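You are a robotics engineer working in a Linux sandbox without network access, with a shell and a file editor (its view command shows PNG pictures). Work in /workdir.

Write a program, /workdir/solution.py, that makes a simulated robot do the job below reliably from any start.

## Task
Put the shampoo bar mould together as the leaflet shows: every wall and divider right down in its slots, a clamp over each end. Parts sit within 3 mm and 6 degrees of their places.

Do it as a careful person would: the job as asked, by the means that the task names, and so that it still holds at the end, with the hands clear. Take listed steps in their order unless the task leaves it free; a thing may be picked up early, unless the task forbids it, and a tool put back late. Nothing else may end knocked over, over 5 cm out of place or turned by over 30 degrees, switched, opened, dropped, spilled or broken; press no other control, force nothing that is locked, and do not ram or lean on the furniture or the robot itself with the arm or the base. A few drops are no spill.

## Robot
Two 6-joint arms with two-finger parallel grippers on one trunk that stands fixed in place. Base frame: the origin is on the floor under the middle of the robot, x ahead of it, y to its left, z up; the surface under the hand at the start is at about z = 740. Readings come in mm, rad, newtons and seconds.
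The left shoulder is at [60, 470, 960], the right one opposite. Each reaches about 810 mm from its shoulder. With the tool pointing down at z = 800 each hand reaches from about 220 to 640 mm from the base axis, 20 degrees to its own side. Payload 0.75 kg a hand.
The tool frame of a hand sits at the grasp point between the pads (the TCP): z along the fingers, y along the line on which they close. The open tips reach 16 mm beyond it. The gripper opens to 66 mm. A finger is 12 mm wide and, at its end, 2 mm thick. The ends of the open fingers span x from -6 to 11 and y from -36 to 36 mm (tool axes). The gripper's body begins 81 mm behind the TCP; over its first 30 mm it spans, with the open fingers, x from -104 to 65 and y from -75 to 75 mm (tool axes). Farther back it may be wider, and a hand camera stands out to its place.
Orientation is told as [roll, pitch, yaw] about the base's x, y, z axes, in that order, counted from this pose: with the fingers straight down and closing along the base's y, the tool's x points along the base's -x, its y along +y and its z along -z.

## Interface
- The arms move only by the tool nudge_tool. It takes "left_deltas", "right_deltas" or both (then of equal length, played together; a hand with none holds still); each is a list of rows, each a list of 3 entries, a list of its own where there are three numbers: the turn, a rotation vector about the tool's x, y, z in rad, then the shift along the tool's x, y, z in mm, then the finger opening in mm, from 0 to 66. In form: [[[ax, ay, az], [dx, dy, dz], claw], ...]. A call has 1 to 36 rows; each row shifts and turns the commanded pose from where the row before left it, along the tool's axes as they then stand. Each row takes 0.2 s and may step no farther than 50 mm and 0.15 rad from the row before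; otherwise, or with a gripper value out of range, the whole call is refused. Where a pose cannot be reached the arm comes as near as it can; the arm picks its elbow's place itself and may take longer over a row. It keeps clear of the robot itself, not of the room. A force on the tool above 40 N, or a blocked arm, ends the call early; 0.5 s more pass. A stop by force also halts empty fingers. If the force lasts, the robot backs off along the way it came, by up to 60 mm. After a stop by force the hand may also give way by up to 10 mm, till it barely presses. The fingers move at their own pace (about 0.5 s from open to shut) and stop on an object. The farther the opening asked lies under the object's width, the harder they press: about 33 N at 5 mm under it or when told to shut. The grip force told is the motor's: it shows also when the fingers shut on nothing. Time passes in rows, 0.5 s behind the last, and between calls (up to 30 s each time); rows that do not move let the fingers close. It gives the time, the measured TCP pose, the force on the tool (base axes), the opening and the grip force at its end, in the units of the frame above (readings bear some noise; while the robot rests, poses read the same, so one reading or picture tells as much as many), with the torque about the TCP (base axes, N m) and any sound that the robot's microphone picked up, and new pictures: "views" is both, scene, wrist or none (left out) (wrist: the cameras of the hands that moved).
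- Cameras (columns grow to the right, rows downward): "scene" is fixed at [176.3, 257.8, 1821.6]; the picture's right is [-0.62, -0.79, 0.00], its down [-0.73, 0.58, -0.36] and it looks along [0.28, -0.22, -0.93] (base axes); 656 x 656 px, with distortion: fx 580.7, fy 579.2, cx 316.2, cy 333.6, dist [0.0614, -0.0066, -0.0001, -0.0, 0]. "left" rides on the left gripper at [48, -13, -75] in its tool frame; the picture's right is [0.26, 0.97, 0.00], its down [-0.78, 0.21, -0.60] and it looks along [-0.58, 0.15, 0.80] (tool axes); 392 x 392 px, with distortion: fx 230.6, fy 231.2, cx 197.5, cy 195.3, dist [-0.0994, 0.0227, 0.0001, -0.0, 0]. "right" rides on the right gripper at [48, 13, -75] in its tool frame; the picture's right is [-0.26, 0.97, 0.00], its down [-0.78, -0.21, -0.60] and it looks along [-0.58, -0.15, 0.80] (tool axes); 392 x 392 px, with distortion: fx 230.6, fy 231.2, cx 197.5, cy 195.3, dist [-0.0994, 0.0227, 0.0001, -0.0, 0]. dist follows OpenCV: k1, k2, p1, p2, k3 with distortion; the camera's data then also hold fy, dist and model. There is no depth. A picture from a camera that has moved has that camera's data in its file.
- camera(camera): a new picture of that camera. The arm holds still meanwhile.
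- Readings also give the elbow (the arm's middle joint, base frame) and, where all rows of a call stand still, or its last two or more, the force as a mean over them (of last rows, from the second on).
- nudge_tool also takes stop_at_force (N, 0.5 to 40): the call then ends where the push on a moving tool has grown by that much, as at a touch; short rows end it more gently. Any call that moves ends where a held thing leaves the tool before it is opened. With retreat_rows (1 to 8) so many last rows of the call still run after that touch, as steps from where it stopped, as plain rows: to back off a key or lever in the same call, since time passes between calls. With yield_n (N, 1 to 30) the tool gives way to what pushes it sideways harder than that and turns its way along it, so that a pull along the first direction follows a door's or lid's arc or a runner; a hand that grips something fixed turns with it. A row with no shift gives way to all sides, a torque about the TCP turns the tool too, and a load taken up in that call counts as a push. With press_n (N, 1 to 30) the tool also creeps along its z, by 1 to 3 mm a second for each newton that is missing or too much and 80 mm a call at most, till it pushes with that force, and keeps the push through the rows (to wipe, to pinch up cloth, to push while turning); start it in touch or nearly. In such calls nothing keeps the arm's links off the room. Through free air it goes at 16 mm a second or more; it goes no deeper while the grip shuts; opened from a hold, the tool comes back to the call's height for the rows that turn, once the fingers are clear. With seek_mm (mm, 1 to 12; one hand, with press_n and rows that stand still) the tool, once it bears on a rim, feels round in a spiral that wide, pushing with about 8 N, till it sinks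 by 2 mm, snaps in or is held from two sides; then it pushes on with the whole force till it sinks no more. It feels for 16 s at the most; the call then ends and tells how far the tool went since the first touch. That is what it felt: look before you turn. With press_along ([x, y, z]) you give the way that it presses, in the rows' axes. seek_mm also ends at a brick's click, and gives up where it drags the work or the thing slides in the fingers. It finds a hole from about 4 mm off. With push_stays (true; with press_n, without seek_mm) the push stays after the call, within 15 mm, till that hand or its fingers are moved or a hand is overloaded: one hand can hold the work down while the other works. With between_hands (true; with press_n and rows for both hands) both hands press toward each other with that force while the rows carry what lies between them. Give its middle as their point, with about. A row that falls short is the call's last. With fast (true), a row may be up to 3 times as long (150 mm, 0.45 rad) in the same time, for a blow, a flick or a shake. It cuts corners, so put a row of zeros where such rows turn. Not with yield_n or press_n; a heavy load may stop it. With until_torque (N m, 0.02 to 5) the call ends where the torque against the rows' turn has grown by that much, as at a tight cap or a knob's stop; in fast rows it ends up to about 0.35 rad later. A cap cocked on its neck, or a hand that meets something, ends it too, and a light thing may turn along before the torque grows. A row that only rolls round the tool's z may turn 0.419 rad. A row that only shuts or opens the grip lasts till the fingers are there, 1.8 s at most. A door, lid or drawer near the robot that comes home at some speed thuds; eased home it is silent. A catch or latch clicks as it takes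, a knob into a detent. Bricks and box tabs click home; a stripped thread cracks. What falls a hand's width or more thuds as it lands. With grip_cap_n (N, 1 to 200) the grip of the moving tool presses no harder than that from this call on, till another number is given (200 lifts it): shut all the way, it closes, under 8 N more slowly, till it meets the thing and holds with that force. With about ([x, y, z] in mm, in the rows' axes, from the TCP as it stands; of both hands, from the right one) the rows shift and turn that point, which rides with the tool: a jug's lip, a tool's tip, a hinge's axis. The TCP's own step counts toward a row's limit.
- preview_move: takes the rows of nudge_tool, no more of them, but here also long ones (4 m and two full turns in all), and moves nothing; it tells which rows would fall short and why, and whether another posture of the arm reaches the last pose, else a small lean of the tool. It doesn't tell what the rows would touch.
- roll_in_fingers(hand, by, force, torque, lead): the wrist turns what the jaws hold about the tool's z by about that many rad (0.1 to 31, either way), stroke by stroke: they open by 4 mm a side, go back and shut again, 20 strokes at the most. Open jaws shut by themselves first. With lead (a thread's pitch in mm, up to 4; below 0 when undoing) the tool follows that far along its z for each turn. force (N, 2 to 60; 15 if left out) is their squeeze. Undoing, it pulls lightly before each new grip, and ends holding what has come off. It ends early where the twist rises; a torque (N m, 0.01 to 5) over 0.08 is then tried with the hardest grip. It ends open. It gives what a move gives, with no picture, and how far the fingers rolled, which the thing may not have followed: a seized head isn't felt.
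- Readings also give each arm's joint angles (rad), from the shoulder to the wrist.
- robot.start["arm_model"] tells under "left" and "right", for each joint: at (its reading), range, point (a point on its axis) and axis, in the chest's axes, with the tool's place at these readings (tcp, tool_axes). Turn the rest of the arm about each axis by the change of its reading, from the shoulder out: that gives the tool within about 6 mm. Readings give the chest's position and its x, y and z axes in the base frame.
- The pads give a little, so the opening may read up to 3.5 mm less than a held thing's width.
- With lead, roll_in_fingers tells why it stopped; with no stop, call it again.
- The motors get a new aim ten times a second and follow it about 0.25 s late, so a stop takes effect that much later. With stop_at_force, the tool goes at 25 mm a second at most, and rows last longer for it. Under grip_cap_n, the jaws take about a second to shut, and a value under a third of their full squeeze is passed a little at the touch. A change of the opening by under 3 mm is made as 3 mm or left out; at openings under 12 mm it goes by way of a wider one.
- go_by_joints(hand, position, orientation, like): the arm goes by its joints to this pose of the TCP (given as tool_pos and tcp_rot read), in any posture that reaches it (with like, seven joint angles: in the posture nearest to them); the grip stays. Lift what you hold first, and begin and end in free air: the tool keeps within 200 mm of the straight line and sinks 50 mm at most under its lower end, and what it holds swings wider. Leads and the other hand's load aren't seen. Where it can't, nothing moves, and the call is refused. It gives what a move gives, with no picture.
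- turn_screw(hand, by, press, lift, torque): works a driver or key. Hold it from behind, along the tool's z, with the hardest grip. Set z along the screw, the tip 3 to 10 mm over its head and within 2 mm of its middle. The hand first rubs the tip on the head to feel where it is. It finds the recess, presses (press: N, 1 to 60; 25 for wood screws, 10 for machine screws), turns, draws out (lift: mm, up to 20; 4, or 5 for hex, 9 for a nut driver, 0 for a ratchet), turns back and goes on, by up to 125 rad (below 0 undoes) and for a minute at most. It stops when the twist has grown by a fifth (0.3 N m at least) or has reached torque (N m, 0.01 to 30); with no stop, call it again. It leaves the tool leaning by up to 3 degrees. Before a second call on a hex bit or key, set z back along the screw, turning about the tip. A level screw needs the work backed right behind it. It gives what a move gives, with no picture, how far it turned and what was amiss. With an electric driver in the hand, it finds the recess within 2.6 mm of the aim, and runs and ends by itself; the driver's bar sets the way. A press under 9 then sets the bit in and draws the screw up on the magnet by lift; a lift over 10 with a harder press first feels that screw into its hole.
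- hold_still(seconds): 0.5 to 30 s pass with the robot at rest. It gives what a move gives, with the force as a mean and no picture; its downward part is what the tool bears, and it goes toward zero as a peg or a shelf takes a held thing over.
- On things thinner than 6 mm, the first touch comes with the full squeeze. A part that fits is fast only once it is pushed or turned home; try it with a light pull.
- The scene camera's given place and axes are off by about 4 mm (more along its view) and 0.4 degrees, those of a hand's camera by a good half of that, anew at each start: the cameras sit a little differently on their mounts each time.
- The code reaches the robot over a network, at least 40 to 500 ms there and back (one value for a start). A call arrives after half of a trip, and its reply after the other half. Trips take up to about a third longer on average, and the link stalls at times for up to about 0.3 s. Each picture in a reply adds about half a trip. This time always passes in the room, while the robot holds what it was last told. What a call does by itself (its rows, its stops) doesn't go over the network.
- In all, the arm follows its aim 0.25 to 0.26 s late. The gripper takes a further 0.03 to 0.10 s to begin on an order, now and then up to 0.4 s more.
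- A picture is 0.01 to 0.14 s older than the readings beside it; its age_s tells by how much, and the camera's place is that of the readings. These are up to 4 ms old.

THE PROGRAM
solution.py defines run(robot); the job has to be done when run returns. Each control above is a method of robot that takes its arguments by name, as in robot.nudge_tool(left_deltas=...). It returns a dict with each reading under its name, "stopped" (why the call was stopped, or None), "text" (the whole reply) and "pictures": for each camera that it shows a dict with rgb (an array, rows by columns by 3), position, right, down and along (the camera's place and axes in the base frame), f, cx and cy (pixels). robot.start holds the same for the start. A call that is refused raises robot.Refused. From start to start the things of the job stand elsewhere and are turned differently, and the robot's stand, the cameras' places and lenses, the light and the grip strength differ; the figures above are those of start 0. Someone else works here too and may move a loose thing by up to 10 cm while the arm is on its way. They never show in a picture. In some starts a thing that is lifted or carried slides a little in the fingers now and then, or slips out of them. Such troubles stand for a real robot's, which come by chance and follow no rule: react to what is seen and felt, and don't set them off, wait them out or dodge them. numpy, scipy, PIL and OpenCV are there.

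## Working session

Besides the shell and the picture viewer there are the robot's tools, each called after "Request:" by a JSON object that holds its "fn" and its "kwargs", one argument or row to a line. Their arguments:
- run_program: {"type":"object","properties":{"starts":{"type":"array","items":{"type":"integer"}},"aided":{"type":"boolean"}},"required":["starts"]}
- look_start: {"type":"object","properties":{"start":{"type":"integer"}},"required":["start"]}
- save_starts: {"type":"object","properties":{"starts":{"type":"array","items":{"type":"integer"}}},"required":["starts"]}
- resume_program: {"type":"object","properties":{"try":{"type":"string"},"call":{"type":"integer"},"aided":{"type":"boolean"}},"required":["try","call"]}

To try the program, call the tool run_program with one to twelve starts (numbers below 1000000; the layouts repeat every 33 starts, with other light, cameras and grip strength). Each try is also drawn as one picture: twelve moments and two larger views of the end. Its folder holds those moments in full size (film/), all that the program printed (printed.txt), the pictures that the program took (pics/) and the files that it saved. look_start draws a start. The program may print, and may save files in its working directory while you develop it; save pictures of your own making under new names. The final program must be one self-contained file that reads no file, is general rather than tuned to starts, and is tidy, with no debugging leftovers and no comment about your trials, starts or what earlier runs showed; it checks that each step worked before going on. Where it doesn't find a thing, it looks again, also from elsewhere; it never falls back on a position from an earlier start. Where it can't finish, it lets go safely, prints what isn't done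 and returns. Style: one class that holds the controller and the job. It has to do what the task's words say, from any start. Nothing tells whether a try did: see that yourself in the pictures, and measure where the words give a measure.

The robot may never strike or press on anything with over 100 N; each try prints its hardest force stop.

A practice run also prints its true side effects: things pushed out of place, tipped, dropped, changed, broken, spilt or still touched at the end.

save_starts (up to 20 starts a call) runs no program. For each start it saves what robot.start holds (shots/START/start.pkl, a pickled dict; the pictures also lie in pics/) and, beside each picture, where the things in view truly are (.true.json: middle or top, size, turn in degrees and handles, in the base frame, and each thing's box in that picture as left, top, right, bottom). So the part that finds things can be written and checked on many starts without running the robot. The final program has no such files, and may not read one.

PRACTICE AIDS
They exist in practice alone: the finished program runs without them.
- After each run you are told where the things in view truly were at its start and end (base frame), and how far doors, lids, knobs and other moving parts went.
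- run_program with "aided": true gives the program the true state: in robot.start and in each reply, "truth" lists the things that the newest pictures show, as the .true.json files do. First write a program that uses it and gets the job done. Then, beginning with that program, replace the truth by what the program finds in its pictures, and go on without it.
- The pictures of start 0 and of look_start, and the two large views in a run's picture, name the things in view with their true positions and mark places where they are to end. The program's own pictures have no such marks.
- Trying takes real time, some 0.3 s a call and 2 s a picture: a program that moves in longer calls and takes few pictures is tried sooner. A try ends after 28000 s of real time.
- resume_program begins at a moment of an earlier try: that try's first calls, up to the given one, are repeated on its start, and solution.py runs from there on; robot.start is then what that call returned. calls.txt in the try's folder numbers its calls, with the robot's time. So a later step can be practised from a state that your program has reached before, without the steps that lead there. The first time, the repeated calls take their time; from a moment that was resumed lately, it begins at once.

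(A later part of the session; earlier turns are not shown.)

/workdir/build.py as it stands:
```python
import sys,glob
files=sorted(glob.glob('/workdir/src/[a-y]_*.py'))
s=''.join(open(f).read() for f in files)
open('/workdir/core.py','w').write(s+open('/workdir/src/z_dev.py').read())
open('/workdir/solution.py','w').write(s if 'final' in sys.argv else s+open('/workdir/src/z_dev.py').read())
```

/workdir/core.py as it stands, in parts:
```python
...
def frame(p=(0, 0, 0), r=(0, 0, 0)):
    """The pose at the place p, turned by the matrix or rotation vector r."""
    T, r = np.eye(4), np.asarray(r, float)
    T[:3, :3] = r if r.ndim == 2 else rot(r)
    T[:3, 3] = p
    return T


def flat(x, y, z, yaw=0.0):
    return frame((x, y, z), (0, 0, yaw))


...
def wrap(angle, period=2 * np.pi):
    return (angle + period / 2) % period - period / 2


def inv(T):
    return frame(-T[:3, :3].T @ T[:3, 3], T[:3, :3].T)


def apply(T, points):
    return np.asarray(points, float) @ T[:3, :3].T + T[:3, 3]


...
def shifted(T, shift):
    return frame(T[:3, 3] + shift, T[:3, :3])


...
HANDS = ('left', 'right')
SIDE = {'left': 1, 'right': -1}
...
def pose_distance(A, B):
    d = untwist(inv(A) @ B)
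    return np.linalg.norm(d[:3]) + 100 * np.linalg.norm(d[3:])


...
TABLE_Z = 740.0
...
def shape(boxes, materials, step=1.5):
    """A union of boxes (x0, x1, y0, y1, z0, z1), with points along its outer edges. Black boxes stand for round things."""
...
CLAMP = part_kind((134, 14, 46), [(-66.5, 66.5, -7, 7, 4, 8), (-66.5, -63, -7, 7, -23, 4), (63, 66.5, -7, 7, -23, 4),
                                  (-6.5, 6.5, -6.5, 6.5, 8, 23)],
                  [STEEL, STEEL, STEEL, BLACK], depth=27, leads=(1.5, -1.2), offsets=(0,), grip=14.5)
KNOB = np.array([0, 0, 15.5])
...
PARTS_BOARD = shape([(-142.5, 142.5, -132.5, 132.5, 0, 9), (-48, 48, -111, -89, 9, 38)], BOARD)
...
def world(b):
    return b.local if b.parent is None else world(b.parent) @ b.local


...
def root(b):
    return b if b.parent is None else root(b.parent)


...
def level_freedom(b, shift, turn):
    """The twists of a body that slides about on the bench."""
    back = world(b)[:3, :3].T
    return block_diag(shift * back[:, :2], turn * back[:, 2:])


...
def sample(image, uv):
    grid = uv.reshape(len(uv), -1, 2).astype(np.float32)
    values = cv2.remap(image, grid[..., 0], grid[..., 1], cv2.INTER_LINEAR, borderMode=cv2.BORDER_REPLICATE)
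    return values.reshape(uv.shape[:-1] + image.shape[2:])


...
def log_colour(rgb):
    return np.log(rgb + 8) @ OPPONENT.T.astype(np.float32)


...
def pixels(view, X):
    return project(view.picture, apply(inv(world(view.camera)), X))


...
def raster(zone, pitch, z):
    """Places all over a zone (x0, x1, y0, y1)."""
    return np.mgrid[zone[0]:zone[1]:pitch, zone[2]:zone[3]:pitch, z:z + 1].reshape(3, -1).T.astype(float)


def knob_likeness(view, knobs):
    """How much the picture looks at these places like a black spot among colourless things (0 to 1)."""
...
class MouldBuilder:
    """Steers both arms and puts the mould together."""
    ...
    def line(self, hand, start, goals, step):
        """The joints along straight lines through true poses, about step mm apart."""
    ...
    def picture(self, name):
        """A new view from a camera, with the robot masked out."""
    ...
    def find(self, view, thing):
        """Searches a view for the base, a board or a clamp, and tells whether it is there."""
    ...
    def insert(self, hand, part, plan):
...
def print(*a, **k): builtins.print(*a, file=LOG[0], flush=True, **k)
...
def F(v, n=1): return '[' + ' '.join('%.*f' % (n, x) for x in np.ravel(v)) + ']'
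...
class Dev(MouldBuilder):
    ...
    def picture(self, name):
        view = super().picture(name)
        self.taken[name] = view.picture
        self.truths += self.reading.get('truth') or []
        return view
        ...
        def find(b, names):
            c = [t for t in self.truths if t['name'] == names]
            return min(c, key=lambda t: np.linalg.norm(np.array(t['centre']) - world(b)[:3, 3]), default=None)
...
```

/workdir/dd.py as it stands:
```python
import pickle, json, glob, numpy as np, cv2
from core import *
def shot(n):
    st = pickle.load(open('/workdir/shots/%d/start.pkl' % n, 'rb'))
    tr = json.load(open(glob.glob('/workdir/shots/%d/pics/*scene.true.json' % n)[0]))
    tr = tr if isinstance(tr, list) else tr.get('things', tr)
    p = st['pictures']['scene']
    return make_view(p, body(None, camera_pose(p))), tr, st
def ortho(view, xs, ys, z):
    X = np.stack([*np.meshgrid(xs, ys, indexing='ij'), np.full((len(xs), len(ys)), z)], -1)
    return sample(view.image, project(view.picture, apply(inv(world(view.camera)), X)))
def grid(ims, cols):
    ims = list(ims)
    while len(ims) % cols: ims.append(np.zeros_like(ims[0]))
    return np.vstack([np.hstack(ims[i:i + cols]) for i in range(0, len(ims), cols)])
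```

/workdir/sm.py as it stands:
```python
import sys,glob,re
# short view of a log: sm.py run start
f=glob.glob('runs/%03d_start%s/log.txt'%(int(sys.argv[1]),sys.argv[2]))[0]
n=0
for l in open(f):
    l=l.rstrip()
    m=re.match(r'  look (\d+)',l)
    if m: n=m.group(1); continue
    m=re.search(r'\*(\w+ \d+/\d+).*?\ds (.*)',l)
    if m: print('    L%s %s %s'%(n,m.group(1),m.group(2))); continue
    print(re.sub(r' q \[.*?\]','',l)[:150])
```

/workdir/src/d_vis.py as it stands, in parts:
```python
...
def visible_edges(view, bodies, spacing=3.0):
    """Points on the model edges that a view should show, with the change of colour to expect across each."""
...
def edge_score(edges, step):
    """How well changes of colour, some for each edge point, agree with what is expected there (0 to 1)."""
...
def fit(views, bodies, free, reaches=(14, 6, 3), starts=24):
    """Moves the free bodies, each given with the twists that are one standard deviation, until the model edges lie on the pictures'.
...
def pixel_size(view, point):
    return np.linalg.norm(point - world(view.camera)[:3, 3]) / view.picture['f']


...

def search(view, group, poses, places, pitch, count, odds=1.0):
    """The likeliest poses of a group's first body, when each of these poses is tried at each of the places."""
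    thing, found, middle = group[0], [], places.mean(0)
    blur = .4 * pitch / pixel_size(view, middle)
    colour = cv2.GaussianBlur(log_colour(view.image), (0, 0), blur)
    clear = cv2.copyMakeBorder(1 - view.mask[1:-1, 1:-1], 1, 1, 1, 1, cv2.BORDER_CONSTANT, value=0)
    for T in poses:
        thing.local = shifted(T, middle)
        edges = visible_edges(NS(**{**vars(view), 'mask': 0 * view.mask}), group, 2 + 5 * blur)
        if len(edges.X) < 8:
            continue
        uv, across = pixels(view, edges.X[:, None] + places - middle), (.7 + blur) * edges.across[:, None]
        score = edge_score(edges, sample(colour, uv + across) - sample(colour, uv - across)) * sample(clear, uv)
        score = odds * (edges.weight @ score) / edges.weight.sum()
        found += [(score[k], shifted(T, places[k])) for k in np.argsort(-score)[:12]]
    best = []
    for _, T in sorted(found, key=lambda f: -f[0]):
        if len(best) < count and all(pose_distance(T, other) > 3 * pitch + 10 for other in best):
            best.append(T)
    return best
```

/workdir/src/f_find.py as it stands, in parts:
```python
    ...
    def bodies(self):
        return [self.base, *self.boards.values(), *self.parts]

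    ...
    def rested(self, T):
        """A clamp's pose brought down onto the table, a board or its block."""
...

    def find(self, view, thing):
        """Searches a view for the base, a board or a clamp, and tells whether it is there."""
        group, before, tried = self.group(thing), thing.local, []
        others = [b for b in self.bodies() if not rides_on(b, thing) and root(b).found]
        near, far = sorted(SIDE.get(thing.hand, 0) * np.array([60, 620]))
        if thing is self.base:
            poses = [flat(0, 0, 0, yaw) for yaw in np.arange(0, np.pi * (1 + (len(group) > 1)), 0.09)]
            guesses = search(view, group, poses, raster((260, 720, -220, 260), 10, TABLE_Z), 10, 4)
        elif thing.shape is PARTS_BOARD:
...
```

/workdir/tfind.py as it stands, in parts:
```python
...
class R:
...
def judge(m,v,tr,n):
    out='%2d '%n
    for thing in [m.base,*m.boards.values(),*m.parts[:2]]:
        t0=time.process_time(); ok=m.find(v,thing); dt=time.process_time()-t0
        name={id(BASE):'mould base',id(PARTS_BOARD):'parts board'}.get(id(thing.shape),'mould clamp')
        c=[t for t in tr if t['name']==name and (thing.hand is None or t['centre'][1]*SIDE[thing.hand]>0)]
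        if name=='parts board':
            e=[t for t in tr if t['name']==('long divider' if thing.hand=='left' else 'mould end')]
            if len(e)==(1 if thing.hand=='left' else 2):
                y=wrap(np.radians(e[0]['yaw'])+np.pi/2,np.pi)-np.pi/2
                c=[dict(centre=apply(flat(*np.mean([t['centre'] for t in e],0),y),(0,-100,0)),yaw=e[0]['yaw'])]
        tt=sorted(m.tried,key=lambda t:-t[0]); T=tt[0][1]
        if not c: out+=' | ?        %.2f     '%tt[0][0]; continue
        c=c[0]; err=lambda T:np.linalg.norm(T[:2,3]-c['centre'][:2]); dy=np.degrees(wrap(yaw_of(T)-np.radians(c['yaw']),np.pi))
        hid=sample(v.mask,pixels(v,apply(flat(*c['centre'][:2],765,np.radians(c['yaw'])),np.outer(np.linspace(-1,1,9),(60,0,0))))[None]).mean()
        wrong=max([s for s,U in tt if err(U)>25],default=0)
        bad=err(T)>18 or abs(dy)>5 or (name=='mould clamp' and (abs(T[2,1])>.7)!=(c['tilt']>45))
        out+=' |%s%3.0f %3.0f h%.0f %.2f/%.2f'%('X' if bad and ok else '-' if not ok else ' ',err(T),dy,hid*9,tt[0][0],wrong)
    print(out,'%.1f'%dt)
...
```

```bash
cd /workdir && cat > t4.py <<'E'
from tfind import *
ims=[]
for a in sys.argv[1:]:
    n,h=int(a[:-1]),{'l':'left','r':'right'}[a[-1]]
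    v,tr,st=shot(n); m=MouldBuilder(R(st)); v=m.picture('scene')
    for t in [m.base,*m.boards.values()]: m.find(v,t)
    c=[p for p in m.parts[:2] if p.hand==h][0]; m.find(v,c)
    t=[t for t in tr if t['name']=='mould clamp' and t['centre'][1]*SIDE[h]>0][0]
    u=pixels(v,np.array(t['centre'],float)); sc=3.2; size=400
    M=np.array([[sc,0,size/2-sc*u[0]],[0,sc,size/2-sc*u[1]]])
    im=v.picture['rgb'][...,::-1].copy(); im[v.mask>0]=im[v.mask>0]*[1,.8,.8]
    im=cv2.warpAffine(im,M,(size,size),flags=cv2.INTER_CUBIC)
    for s,T in m.tried:
        p=(pixels(v,apply(T,[(-66,0,6),(66,0,6),KNOB]))*sc+M[:,2]).round().astype(int)
        cv2.circle(im,tuple(p[2]),2,(0,0,255),-1); cv2.circle(im,tuple(p[0]),2,(0,255,0),-1); cv2.circle(im,tuple(p[1]),2,(0,255,0),-1)
        cv2.putText(im,'%.2f%s'%(s,'L' if abs(T[2,1])>.7 else ''),tuple(p[0]),0,.4,(0,255,255),1)
    cv2.putText(im,'%s z%.0f tilt%.0f'%(a,t['centre'][2],t['tilt']),(4,14),0,.5,(0,255,255),1)
    ims.append(im)
cv2.imwrite('v/m.png',grid(ims,3))
E
python t4.py 15r 20l 18r 7l 28l 10r
python - <<'E'
import sys; sys.path.insert(0,'/workdir')
from dd import *
for n in range(33):
    v,tr,st=shot(n); o='%2d'%n
    for h in HANDS:
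        e=[t for t in tr if t['name']==('long divider' if h=='left' else 'mould end')]
        c=[t for t in tr if t['name']=='mould clamp' and t['centre'][1]*SIDE[h]>0]
        if len(e)==(1 if h=='left' else 2) and c:
            y=wrap(np.radians(e[0]['yaw'])+np.pi/2,np.pi)-np.pi/2
            B=flat(*np.mean([t['centre'] for t in e],0)[:2],740,y)@frame((0,-100,0))
            o+='  %s yaw %4.0f tilt %3.0f'%(F(apply(inv(B),c[0]['centre']),0).ljust(16),np.degrees(wrap(np.radians(c[0]['yaw'])-y,np.pi)),c[0]['tilt'])
        else: o+=' '*36
    print(o)
E
```

```text
 0  [-37 -99 34]     yaw  -20 tilt   0  [-2 -100 34]     yaw    0 tilt   0
 1  [-56 -167 27]    yaw  -61 tilt   4  [-20 -185 7]     yaw   22 tilt  90
 2  [-40 -149 27]    yaw  -51 tilt   4  [-44 -162 27]    yaw  -61 tilt   4
 3  [10 -122 33]     yaw  -10 tilt  10  [29 -126 32]     yaw   78 tilt   8
 4  [15 -182 23]     yaw  -24 tilt   0  [22 -185 23]     yaw   29 tilt   0
 5  [-3 -200 23]     yaw   62 tilt   0  [-16 -188 23]    yaw   20 tilt   0
 6  [8 -190 23]      yaw   31 tilt   0  [-21 -142 23]    yaw   -2 tilt   0
 7  [-68 -166 23]    yaw   10 tilt   0  [-28 -199 23]    yaw  -70 tilt   0
 8  [-66 -157 27]    yaw  -65 tilt   4  [8 -189 23]      yaw   -4 tilt   0
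 9  [-52 -172 27]    yaw   43 tilt   4  [29 -144 14]     yaw   46 tilt  90
10  [-21 -179 27]    yaw   73 tilt   4  [0 -100 34]      yaw    0 tilt   0
11  [-71 -164 27]    yaw  -58 tilt   4  [34 -120 33]     yaw  -76 tilt   9
12  [-85 -114 27]    yaw  -10 tilt   4  [49 -181 27]     yaw  -75 tilt   4
13  [8 -170 23]      yaw    5 tilt   0  [27 -122 32]     yaw   66 tilt   9
14  [-37 -127 27]    yaw  -17 tilt   4  [-37 -164 27]    yaw   36 tilt   4
15  [-67 -161 23]    yaw   -5 tilt   0  [47 -174 27]     yaw  -55 tilt   4
16  [-60 -133 27]    yaw  -32 tilt   4  [-7 -141 31]     yaw  -81 tilt   7
17  [-55 -139 31]    yaw   68 tilt   7  [-16 -158 27]    yaw  -41 tilt   4
18  [-108 -97 16]    yaw   36 tilt  90  [41 -177 23]     yaw    7 tilt   0
19  [-49 -116 33]    yaw   54 tilt  11  [-15 -130 31]    yaw  -41 tilt  10
20  [-23 -113 34]    yaw   43 tilt  13  [-32 -148 27]    yaw   13 tilt   4
21  [-39 -180 27]    yaw   89 tilt   4  [-8 -177 27]     yaw  -46 tilt   4
22  [-73 -142 27]    yaw  -57 tilt   4  [-28 -162 23]    yaw   -7 tilt   0
23  [-65 -167 27]    yaw   35 tilt   4  [8 -183 23]      yaw  -24 tilt   0
24  [-75 -128 27]    yaw  -23 tilt   4  [-39 -128 31]    yaw  -53 tilt   9
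25  [-64 -113 27]    yaw  -39 tilt   4  [18 -115 34]     yaw   10 tilt   6
26  [-56 -182 23]    yaw   -3 tilt   0  [-35 -196 23]    yaw   26 tilt   0
27  [-86 -145 27]    yaw   89 tilt   4  [1 -100 34]      yaw    0 tilt   0
28  [-43 -131 32]    yaw   -2 tilt   0  [34 -141 31]     yaw   85 tilt   7
29  [-53 -107 34]    yaw   28 tilt   2  [5 -188 27]      yaw  -74 tilt   4
30  [-78 -137 27]    yaw   86 tilt   4  [38 -124 32]     yaw   56 tilt   9
31  [-87 -130 23]    yaw  -25 tilt   0  [-2 -124 32]     yaw   59 tilt   9
32  [8 -169 27]      yaw  -50 tilt   4  [-27 -198 23]    yaw   21 tilt   0
```

View /workdir/v/m.png

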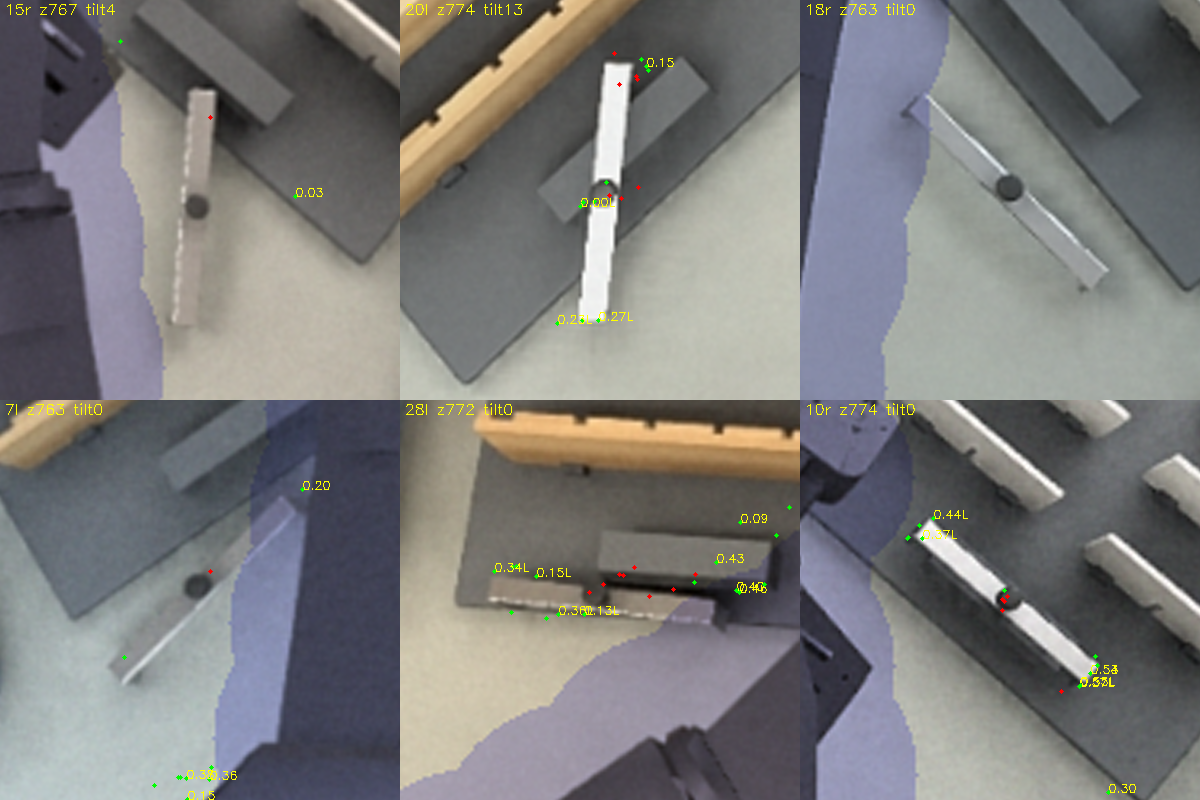

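```bash
cd /workdir && cat > t5.py <<'E'
from tfind import *
for a in sys.argv[1:]:
    n,h=int(a[:-1]),{'l':'left','r':'right'}[a[-1]]
    v,tr,st=shot(n); m=MouldBuilder(R(st)); v=m.picture('scene')
    t=[t for t in tr if t['name']=='mould clamp' and t['centre'][1]*SIDE[h]>0][0]
    c=np.array(t['centre'],float)
    P=raster((c[0]-20,c[0]+20,c[1]-20,c[1]+20),2,c[2]+15)
    l=knob_likeness(v,P); k=l.argmax()
    near,far=sorted(SIDE[h]*np.array([60,620]))
    places=raster((240,620,near,far),2.5,TABLE_Z+45)
    L=np.concatenate([knob_likeness(v,b) for b in np.array_split(places,2)])
    col=cv2.GaussianBlur(log_colour(v.image),(0,0),1.3)
    light = col[..., 0][v.mask == 0]
    ref=np.median(col[v.mask == 0][light >= np.median(light)], 0)
    print(a,'%.2f'%l[k],'rank',(L>l[k]).sum(),'top',F(np.sort(L)[[-1,-100,-400]],2),F(places[L.argmax()]),'spot',F(sample(col,pixels(v,P[k:k+1])[None])-ref,2),F(ref,2))
E
python t5.py 15r 20l 18r 7l 28l 10r 4l 4r 17l 24r 19l
```

```text
15r 0.83 rank 13 top [0.90 0.71 0.54] [427.5 -265.0 785.0] spot [-0.85 -0.01 -0.01] [5.22 0.11 0.01]
20l 0.50 rank 276 top [0.81 0.59 0.45] [460.0 320.0 785.0] spot [-0.88 -0.08 -0.01] [5.26 0.06 0.02]
18r 0.89 rank 0 top [0.88 0.63 0.48] [377.5 -385.0 785.0] spot [-0.87 -0.07 -0.01] [5.17 0.03 0.03]
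7l 0.93 rank 3 top [0.97 0.54 0.39] [262.5 525.0 785.0] spot [-0.96 -0.06 -0.01] [5.23 -0.01 0.02]
28l 0.88 rank 5 top [0.93 0.69 0.54] [425.0 362.5 785.0] spot [-1.52 0.04 -0.02] [5.21 0.18 0.03]
10r 0.66 rank 81 top [0.79 0.63 0.48] [555.0 -265.0 785.0] spot [-0.97 -0.05 -0.03] [5.22 0.05 0.02]
4l 0.93 rank 0 top [0.93 0.57 0.43] [370.0 262.5 785.0] spot [-0.98 -0.01 -0.01] [5.25 0.04 0.03]
4r 0.96 rank 0 top [0.96 0.68 0.50] [370.0 -352.5 785.0] spot [-1.06 -0.01 -0.01] [5.25 0.04 0.03]
17l 0.71 rank 8 top [0.82 0.56 0.44] [240.0 385.0 785.0] spot [-0.90 -0.02 -0.01] [5.15 0.09 0.02]
24r 0.76 rank 10 top [0.84 0.65 0.52] [287.5 -362.5 785.0] spot [-1.20 -0.09 -0.01] [5.24 0.00 0.03]
19l 0.73 rank 2 top [0.73 0.61 0.43] [487.5 227.5 785.0] spot [-1.31 -0.04 0.00] [5.25 0.13 0.03]
```

```bash
cd /workdir && python - <<'E'
s=open('src/d_vis.py').read()
a=s.index("def search(")
s=s[:a]+'''def distinct(scores, places, apart, count):
    """The indices of the best places that lie well apart."""
    scores, best = scores.copy(), []
    while len(best) < count and scores.max() > 0:
        best.append(scores.argmax())
        scores[np.linalg.norm(places - places[best[-1]], axis=1) < apart] = 0
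    return best


def search(view, group, poses, places, pitch):
    """Tries each pose of a group's first body at each of the places; gives the best score and pose for each place."""
    scores, middle = np.zeros((len(poses), len(places))), places.mean(0)
    blur = .4 * pitch / pixel_size(view, middle)
    colour = cv2.GaussianBlur(log_colour(view.image), (0, 0), blur)
    clear = cv2.copyMakeBorder(1 - view.mask[1:-1, 1:-1], 1, 1, 1, 1, cv2.BORDER_CONSTANT, value=0)
    for k, T in enumerate(poses):
        group[0].local = shifted(T, middle)
        edges = visible_edges(NS(**{**vars(view), 'mask': 0 * view.mask}), group, 2 + 5 * blur)
        if len(edges.X) > 7:
            uv, across = pixels(view, edges.X[:, None] + places - middle), (.7 + blur) * edges.across[:, None]
            score = edge_score(edges, sample(colour, uv + across) - sample(colour, uv - across)) * sample(clear, uv)
            scores[k] = edges.weight @ score / edges.weight.sum()
    return scores.max(0), [poses[k] for k in scores.argmax(0)]

'''
open('src/d_vis.py','w').write(s)
s=open('src/f_find.py').read()
a=s.index("    def find(")
s=s[:a]+'''    def clamp_odds(self, view, clamp, knobs):
        """How likely a clamp's knob is at each of these places, by its looks and by the way to the clamp's block."""
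        board = self.boards[clamp.hand]
        way = np.linalg.norm((knobs - apply(world(board), (0, -100, 0)))[:, :2], axis=1) * board.found
        return knob_likeness(view, knobs) * np.interp(way, (130, 260), (1, 0.4))

    def guesses(self, view, thing):
        """Rough poses in which a view may show the base, a board or a clamp."""
        group, (near, far) = self.group(thing), sorted(SIDE.get(thing.hand, 0) * np.array([60, 620]))
        if thing.shape is not CLAMP.shape:
            if thing is self.base:
                zone, yaws = (260, 720, -220, 260), np.arange(0, np.pi * (1 + (len(group) > 1)), 0.09)
            else:
                zone, yaws = (400, 720, near, far), np.arange(-0.56, 0.57, 0.07) - np.pi / 2
            places = raster(zone, 9, TABLE_Z)
            scores, poses = search(view, group, [flat(0, 0, 0, yaw) for yaw in yaws], places, 9)
            return [shifted(poses[k], places[k]) for k in distinct(scores, places, 25, 4)]
        guesses = []
        for roll, z, turn in ((0, 45, np.pi), (np.pi / 2, 10, 2 * np.pi)):
            places = raster((240, 620, near, far), 2.5, TABLE_Z + z)
            odds = np.concatenate([self.clamp_odds(view, thing, block) for block in np.array_split(places, 2)])
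            for spot in distinct(odds, places, 10, 10):
                close = places[spot] + raster((-2, 3, -2, 3), 2, 0)
                poses = [flat(0, 0, 0, yaw) @ frame(r=(roll, 0, 0)) @ frame(-KNOB) for yaw in np.arange(0, turn, 0.08)]
                scores, poses = search(view, group, poses, close, 3)
                guesses.append(self.rested(shifted(poses[scores.argmax()], close[scores.argmax()])))
        return guesses

    def find(self, view, thing):
        """Searches a view for the base, a board or a clamp, and tells whether it is there."""
        group, before, tried = self.group(thing), thing.local, []
        if thing.shape is CLAMP.shape:
            view = NS(**{**vars(view), 'mask': view.mask.copy()})
            for b in self.bodies():
                if b is not thing and root(b).found and b.shape is not PARTS_BOARD:
                    outline = cv2.convexHull(pixels(view, apply(world(b), b.shape.points)).round().astype(np.int32))
                    cv2.fillPoly(view.mask, [outline], 1)
        for T in self.guesses(view, thing):
            thing.local = T
            spread = (3, 0.04) if thing.shape is CLAMP.shape else (8, 0.06)
            fit([view], group, [(thing, level_freedom(thing, *spread))], (8, 4, 3) if spread[0] > 3 else (3, 3))
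            merit = sum(b.hits for b in group) / (sum(b.seen for b in group) + 20)
            if thing.shape is CLAMP.shape:
                merit *= self.clamp_odds(view, thing, apply(thing.local, [KNOB]))[0] ** 0.5
            tried.append((merit * 0.6 ** sum(pose_distance(thing.local, miss) < 25 for miss in thing.missed), thing.local))
        merit, T = max(tried, key=lambda t: t[0], default=(0, before))
        self.tried = tried
        thing.found = merit > 0.45
        thing.local, thing.doubt = T if thing.found else before, 5.0
        return thing.found

'''
open('src/f_find.py','w').write(s)
E
python build.py && (python tfind.py $(seq 0 16) > /tmp/a.txt & python tfind.py $(seq 17 32) > /tmp/b.txt; wait; cat /tmp/a.txt /tmp/b.txt)
```

```text
 0  |-289 -62 h9 0.31/0.31 |  10   0 h0 0.88/0.62 |   3  -0 h0 0.87/0.60 |   7  -1 h0 0.57/0.46 |   4  -0 h0 0.59/0.32 1.7
 1  |   9   0 h0 0.88/0.60 |   8   1 h0 0.89/0.66 |   8   0 h9 0.91/0.37 |   6  -0 h3 0.59/0.31 |   9   0 h1 0.68/0.26 1.7
 2  |   6   0 h0 0.89/0.63 |   8  -0 h0 0.88/0.61 |   5  -0 h0 0.88/0.65 |   6  -0 h0 0.62/0.46 |   5  -0 h0 0.73/0.38 1.7
 3  |   5   0 h0 0.92/0.60 |   3  -0 h0 0.87/0.58 |   8  -0 h0 0.86/0.53 |   4   1 h0 0.68/0.32 |X 18 -77 h0 0.62/0.54 1.6
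 4  |   4   0 h0 0.90/0.64 |   2   0 h0 0.89/0.62 |   4   0 h0 0.92/0.55 |   3   1 h0 0.73/0.37 |   3   0 h0 0.66/0.47 1.6
 5  |   6   1 h0 0.91/0.70 |   9   0 h0 0.92/0.62 |   4   1 h0 0.93/0.58 |   9   1 h0 0.62/0.45 |-179   9 h9 0.35/0.35 1.7
 6  |   1  -0 h2 0.88/0.60 |   3   0 h0 0.89/0.60 |   2  -0 h7 0.91/0.57 |-203 -31 h9 0.37/0.37 |-136 -67 h9 0.36/0.36 1.6
 7  |   9  -0 h0 0.86/0.52 |   8  -0 h0 0.87/0.69 |  11   0 h5 0.84/0.38 |   9   0 h2 0.57/0.25 |-165  40 h6 0.33/0.33 1.7
 8  |   5   0 h0 0.87/0.63 |   4  -0 h0 0.85/0.60 |   5   0 h0 0.93/0.63 |   4   0 h3 0.54/0.35 |-233   9 h9 0.39/0.39 1.7
 9  |   5   0 h0 0.95/0.66 |   7  -1 h8 0.86/0.49 |   2  -0 h1 0.87/0.54 |-185  19 h5 0.27/0.27 |- 64  26 h5 0.36/0.36 1.8
10  |   2   0 h0 0.91/0.70 |   3   0 h0 0.88/0.63 |   1   0 h0 0.91/0.61 |-134  82 h9 0.30/0.30 |   1   0 h0 0.52/0.44 1.7
11  |   5   1 h0 0.94/0.68 |   3  -0 h9 0.79/0.36 |   7   0 h3 0.90/0.59 |-255   1 h7 0.35/0.35 |X 87  -0 h9 0.45/0.45 1.6
12  |  10  -1 h0 0.94/0.66 |  14  -1 h0 0.83/0.59 |   9  -1 h0 0.93/0.53 |  13  -1 h1 0.55/0.44 |-264   4 h9 0.27/0.27 1.7
13  |   4   0 h0 0.91/0.60 |   6   0 h3 0.81/0.60 |   5   0 h1 0.88/0.48 |-260   2 h9 0.23/0.23 |- 97 -46 h8 0.34/0.34 1.7
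14  |   1  -0 h0 0.90/0.64 |   1  -1 h1 0.86/0.60 |   2   0 h7 0.89/0.55 |-115  47 h9 0.36/0.36 |-203 -74 h4 0.23/0.23 1.6
15  |   7   0 h0 0.92/0.73 |   9   0 h0 0.89/0.57 |   6   0 h0 0.93/0.62 |-176  12 h9 0.25/0.25 |   6   0 h0 0.70/0.37 1.7
16  |   1   0 h0 0.95/0.67 |   3   1 h0 0.90/0.62 |   4   1 h3 0.92/0.53 |   4   1 h0 0.58/0.32 |-138  23 h7 0.44/0.44 1.6
17  |   1   0 h0 0.83/0.59 |   2   0 h0 0.88/0.64 |   2  -0 h0 0.88/0.54 |   2   1 h0 0.53/0.33 |   1  -1 h0 0.67/0.48 1.7
18  |   6  -0 h6 0.92/0.64 |   5   1 h7 0.87/0.55 |   7   0 h0 0.95/0.67 |-254  64 h9 0.41/0.41 |   7   0 h1 0.68/0.52 1.6
19  |-270 -70 h9 0.27/0.27 |  10   0 h0 0.89/0.55 |  12  -0 h0 0.78/0.42 |   8  -0 h0 0.54/0.44 |  11  -1 h0 0.68/0.41 1.6
20  |X128   0 h6 0.46/0.46 |   7   1 h0 0.83/0.55 |   8   0 h0 0.82/0.51 |-121  23 h0 0.30/0.30 |   9   1 h0 0.57/0.44 1.6
21  |   3   0 h3 0.89/0.42 |   3  -0 h0 0.87/0.59 |   4  -0 h0 0.90/0.55 |   4  -1 h0 0.70/0.36 |   4  -1 h0 0.66/0.40 1.7
22  |   6   0 h0 0.96/0.68 |   4   1 h0 0.89/0.59 |   8   0 h0 0.88/0.48 |   1  -0 h0 0.56/0.28 |-157 -24 h4 0.29/0.29 1.5
23  |   4   0 h0 0.92/0.70 |   3   0 h0 0.88/0.58 |   5  -0 h4 0.92/0.59 |   3  -0 h0 0.68/0.43 |- 42 -23 h9 0.33/0.33 1.6
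24  |   9   0 h0 0.87/0.58 |  10   0 h0 0.88/0.59 |   9  -0 h0 0.88/0.55 |  10   0 h0 0.55/0.35 |- 30  66 h0 0.34/0.34 1.7
25  |   3   0 h4 0.90/0.54 |   2  -0 h0 0.85/0.57 |   3   0 h0 0.86/0.56 |  16  -0 h0 0.49/0.46 |   4   1 h1 0.57/0.42 1.6
26  |   6   1 h7 0.90/0.44 |   9   0 h0 0.88/0.57 |   6   0 h0 0.87/0.51 |   7   1 h2 0.59/0.40 |  12   2 h0 0.58/0.34 1.6
27  |   4   0 h0 0.95/0.57 |   5  -0 h0 0.88/0.65 |   4   1 h0 0.94/0.56 |   5  -1 h1 0.65/0.43 |- 71 -79 h7 0.39/0.39 1.7
28  |   4  -0 h0 0.83/0.67 |   5   0 h0 0.85/0.60 |   5  -0 h7 0.90/0.61 |- 21  10 h2 0.44/0.43 |X 61  53 h8 0.47/0.47 1.7
29  |   9   0 h0 0.95/0.67 |   8  -1 h0 0.87/0.57 |  11  -0 h9 0.91/0.53 |   8  -2 h0 0.62/0.29 |-240 -16 h8 0.27/0.27 1.7
30  |   8   0 h0 0.92/0.64 |   8   0 h0 0.88/0.60 |   9  -1 h4 0.92/0.58 |   6   0 h0 0.56/0.42 |-103 -11 h8 0.37/0.37 1.7
31  |  10  -0 h0 0.85/0.64 |  12   1 h0 0.90/0.64 |   8   1 h0 0.92/0.60 |X 47  -5 h3 0.49/0.49 |X135  38 h5 0.46/0.46 1.8
32  |   5  -1 h4 0.91/0.59 |   5   0 h0 0.89/0.62 |   5  -0 h0 0.85/0.60 |   5   1 h0 0.75/0.36 |   4  -0 h0 0.60/0.49 1.6
```

```bash
cd /workdir
cat > t6.py <<'E'
from dd import *
ims=[]
for n in (0,3,7,12,19,26):
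    v,tr,st=shot(n)
    im=ortho(v,np.arange(760,120,-2.5),np.arange(750,-750,-2.5),740).astype(np.uint8)[...,::-1].copy()
    for x in (200,250,300): cv2.line(im,(0,int((760-x)/2.5)),(600,int((760-x)/2.5)),(0,0,255),1)
    for y in (-500,500): cv2.line(im,(int((750-y)/2.5),0),(int((750-y)/2.5),256),(0,0,255),1)
    cv2.putText(im,str(n),(4,14),0,.5,(0,255,255),1); ims.append(im)
cv2.imwrite('v/m.png',grid(ims,2))
E
python t6.py; python sm.py 17 5 | head -60
```

```text
    L1 base 435/499 abs [0.2 0.6] yaw -87 true -87
    L2 base 261/414 abs [0.2 0.6] yaw -87 true -87
== drag [589.2 77.6] -87 -> [360.0 70.0] -54 room [21 23 19 16 20 17 30 34] w 15.5
    L3 base 201/237 abs [-0.2 0.3] yaw -86 true -86
    L4 base 246/286 abs [4.3 -4.4] yaw -84 true -84
    L5 base 239/276 abs [4.3 -6.0] yaw -85 true -85
    L6 base 229/263 abs [3.2 -6.0] yaw -87 true -87
    L7 base 224/260 abs [3.2 -8.5] yaw -83 true -82
    L8 base 233/297 abs [4.1 -3.4] yaw -78 true -78
    L9 base 250/275 abs [2.3 5.4] yaw -73 true -73
    L10 base 213/275 abs [7.6 -6.5] yaw -50 true -49
    L11 base 186/243 abs [6.8 -7.9] yaw -49 true -49
    L12 base 191/212 abs [4.8 -8.7] yaw -52 true -52
   now [347.8 67.3] -52
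    L13 base 488/492 abs [-1.7 -1.8] yaw -52 true -51
== pick left side [520.0 375.0 780.0] t 79.3
    L14 side 205/210 abs [0.5 0.2 0.0]
  plan cost 0.10 tilt 0 lean -18 tips [0.0 0.0 12.0] w 11.2
    L15 side 637/718 rel [-1.3 0.2 0.9]
    L16 side 601/678 rel [-1.1 0.5 0.0]
  entry    near [-3.9 -0.6 16.2] far [-3.7 -0.0 23.3] roll -0.1 F [0.7 -1.3 2.8] w 11.2 slip [0.1 0.8 -5.7 0.1 -0.9 0.1]
  entered  near [-0.2 -0.7 2.5] far [-0.0 0.2 11.3] roll -0.1 F [0.6 -2.4 3.2] w 11.2 slip [0.1 0.8 -5.7 0.1 -0.9 0.1]
  down     near [-1.9 0.0 -1.3] far [-1.9 0.1 1.2] roll -0.1 F [-4.2 5.9 14.0] w 11.2 slip [0.1 0.8 -5.7 0.1 -0.9 0.1]
    L17 side 504/566 rel [-1.0 1.0 0.5]
  seen     near [-0.6 0.8 0.7] far [-0.6 0.2 0.3] roll -0.6 F [-3.5 4.2 3.8] w 11.2 slip [0.5 0.7 -5.1 -0.1 -1.5 0.1]
== pick left side [585.7 374.8 780.0] t 128.2
    L18 side 182/187 abs [0.6 -0.5 0.0]
  plan cost 0.10 tilt 0 lean -18 tips [0.0 0.0 12.0] w 11.2
    L19 side 260/321 rel [-0.4 -0.0 0.6]
    L20 side 278/337 rel [-0.8 -0.6 0.6]
  entry    near [-4.1 0.2 15.9] far [-4.0 -0.3 23.1] roll 0.2 F [0.6 -1.5 2.1] w 11.2 slip [-0.2 -1.4 1.6 -0.6 -0.4 0.1]
  entered  near [0.5 -0.2 2.5] far [0.6 -1.9 10.7] roll 0.2 F [1.7 -1.0 3.3] w 11.2 slip [-0.2 -1.4 1.6 -0.6 -0.4 0.1]
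  down     near [-0.8 -0.6 -0.7] far [-0.8 -1.8 1.5] roll -0.0 F [-3.7 5.6 16.5] w 11.2 slip [-0.2 -1.4 1.6 -0.6 -0.4 0.1]
    L21 side 202/244 rel [-0.2 -0.6 0.3]
  seen     near [-0.3 -0.6 -0.2] far [-0.3 -0.9 0.9] roll 0.2 F [-3.1 3.6 6.9] w 11.2 slip [-0.3 -1.3 1.7 -0.8 -0.2 0.1]
== pick right end [656.7 -309.5 774.0] t 175.5
    L22 end 140/144 abs [1.2 0.7 0.0]
  plan cost 2.35 tilt 6 lean -6 tips [26.0 0.0 6.0] w 9.0
    L23 end 266/282 rel [0.1 -0.4 0.0]
    L24 end 276/290 rel [-0.0 -0.2 0.6]
  entry    near [-2.5 -0.4 54.0] far [-2.3 -0.7 61.1] roll -0.2 F [5.6 7.9 -3.9] w 9.0 slip [0.2 -0.2 0.2 -0.8 -0.8 0.2]
  entered  near [0.7 -1.1 41.2] far [1.0 -1.4 48.7] roll -0.2 F [15.7 18.7 -1.0] w 9.0 slip [0.2 -0.2 0.2 -0.8 -0.8 0.2]
  down     near [-1.1 -0.2 0.5] far [-1.1 0.3 0.8] roll 0.1 F [5.0 6.4 12.2] w 9.0 slip [0.2 -0.2 0.2 -0.8 -0.8 0.2]
    L25 end 227/247 rel [0.3 -0.6 0.1]
  seen     near [-1.5 -0.7 -0.4] far [-1.5 -0.5 0.5] roll 0.3 F [-5.4 -6.1 4.6] w 9.0 slip [0.1 -0.1 0.6 -0.7 -1.1 0.1]
== pick right end [656.4 -162.8 774.0] t 223.3
    L26 end 177/197 abs [1.7 0.6 0.0]
  plan cost 10.01 tilt 9 lean -30 tips [26.0 -0.0 6.0] w 9.0
    L27 end 195/211 rel [0.7 0.1 0.8]
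    L28 end 193/212 rel [0.5 -0.2 1.1]
  entry    near [-2.7 -0.4 54.9] far [-2.4 -0.4 62.3] roll -0.3 F [-0.2 -3.4 1.7] w 9.0 slip [-1.0 -0.5 6.2 0.5 0.4 0.6]
  entered  near [1.2 -0.3 42.3] far [1.4 -0.2 49.4] roll 0.1 F [0.5 2.3 3.5] w 9.0 slip [-1.0 -0.5 6.2 0.5 0.4 0.6]
  down     near [-2.7 -1.0 5.3] far [-2.7 -1.9 6.9] roll 0.0 F [-3.8 -12.2 12.2] w 9.0 slip [-1.0 -0.5 6.2 0.5 0.4 0.6]
    L29 end 98/107 rel [0.4 -0.5 -0.4]
  seen     near [-2.7 -0.3 2.4] far [-2.6 -1.2 6.8] roll 0.3 F [-1.0 -4.5 8.3] w 9.0 slip [-1.5 -0.3 6.2 0.6 1.2 0.5]
== pick left long [655.7 374.7 774.0] t 278.8
    L30 long 207/217 abs [0.9 -0.5 0.0]
  plan cost 0.10 tilt 0 lean -18 tips [0.0 0.0 6.0] w 3.0
    L31 long 327/385 rel [0.5 1.1 -0.0]
    L32 long 352/425 rel [0.3 0.8 -0.4]Exception ignored on flushing sys.stdout:
BrokenPipeError: [Errno 32] Broken pipe
```

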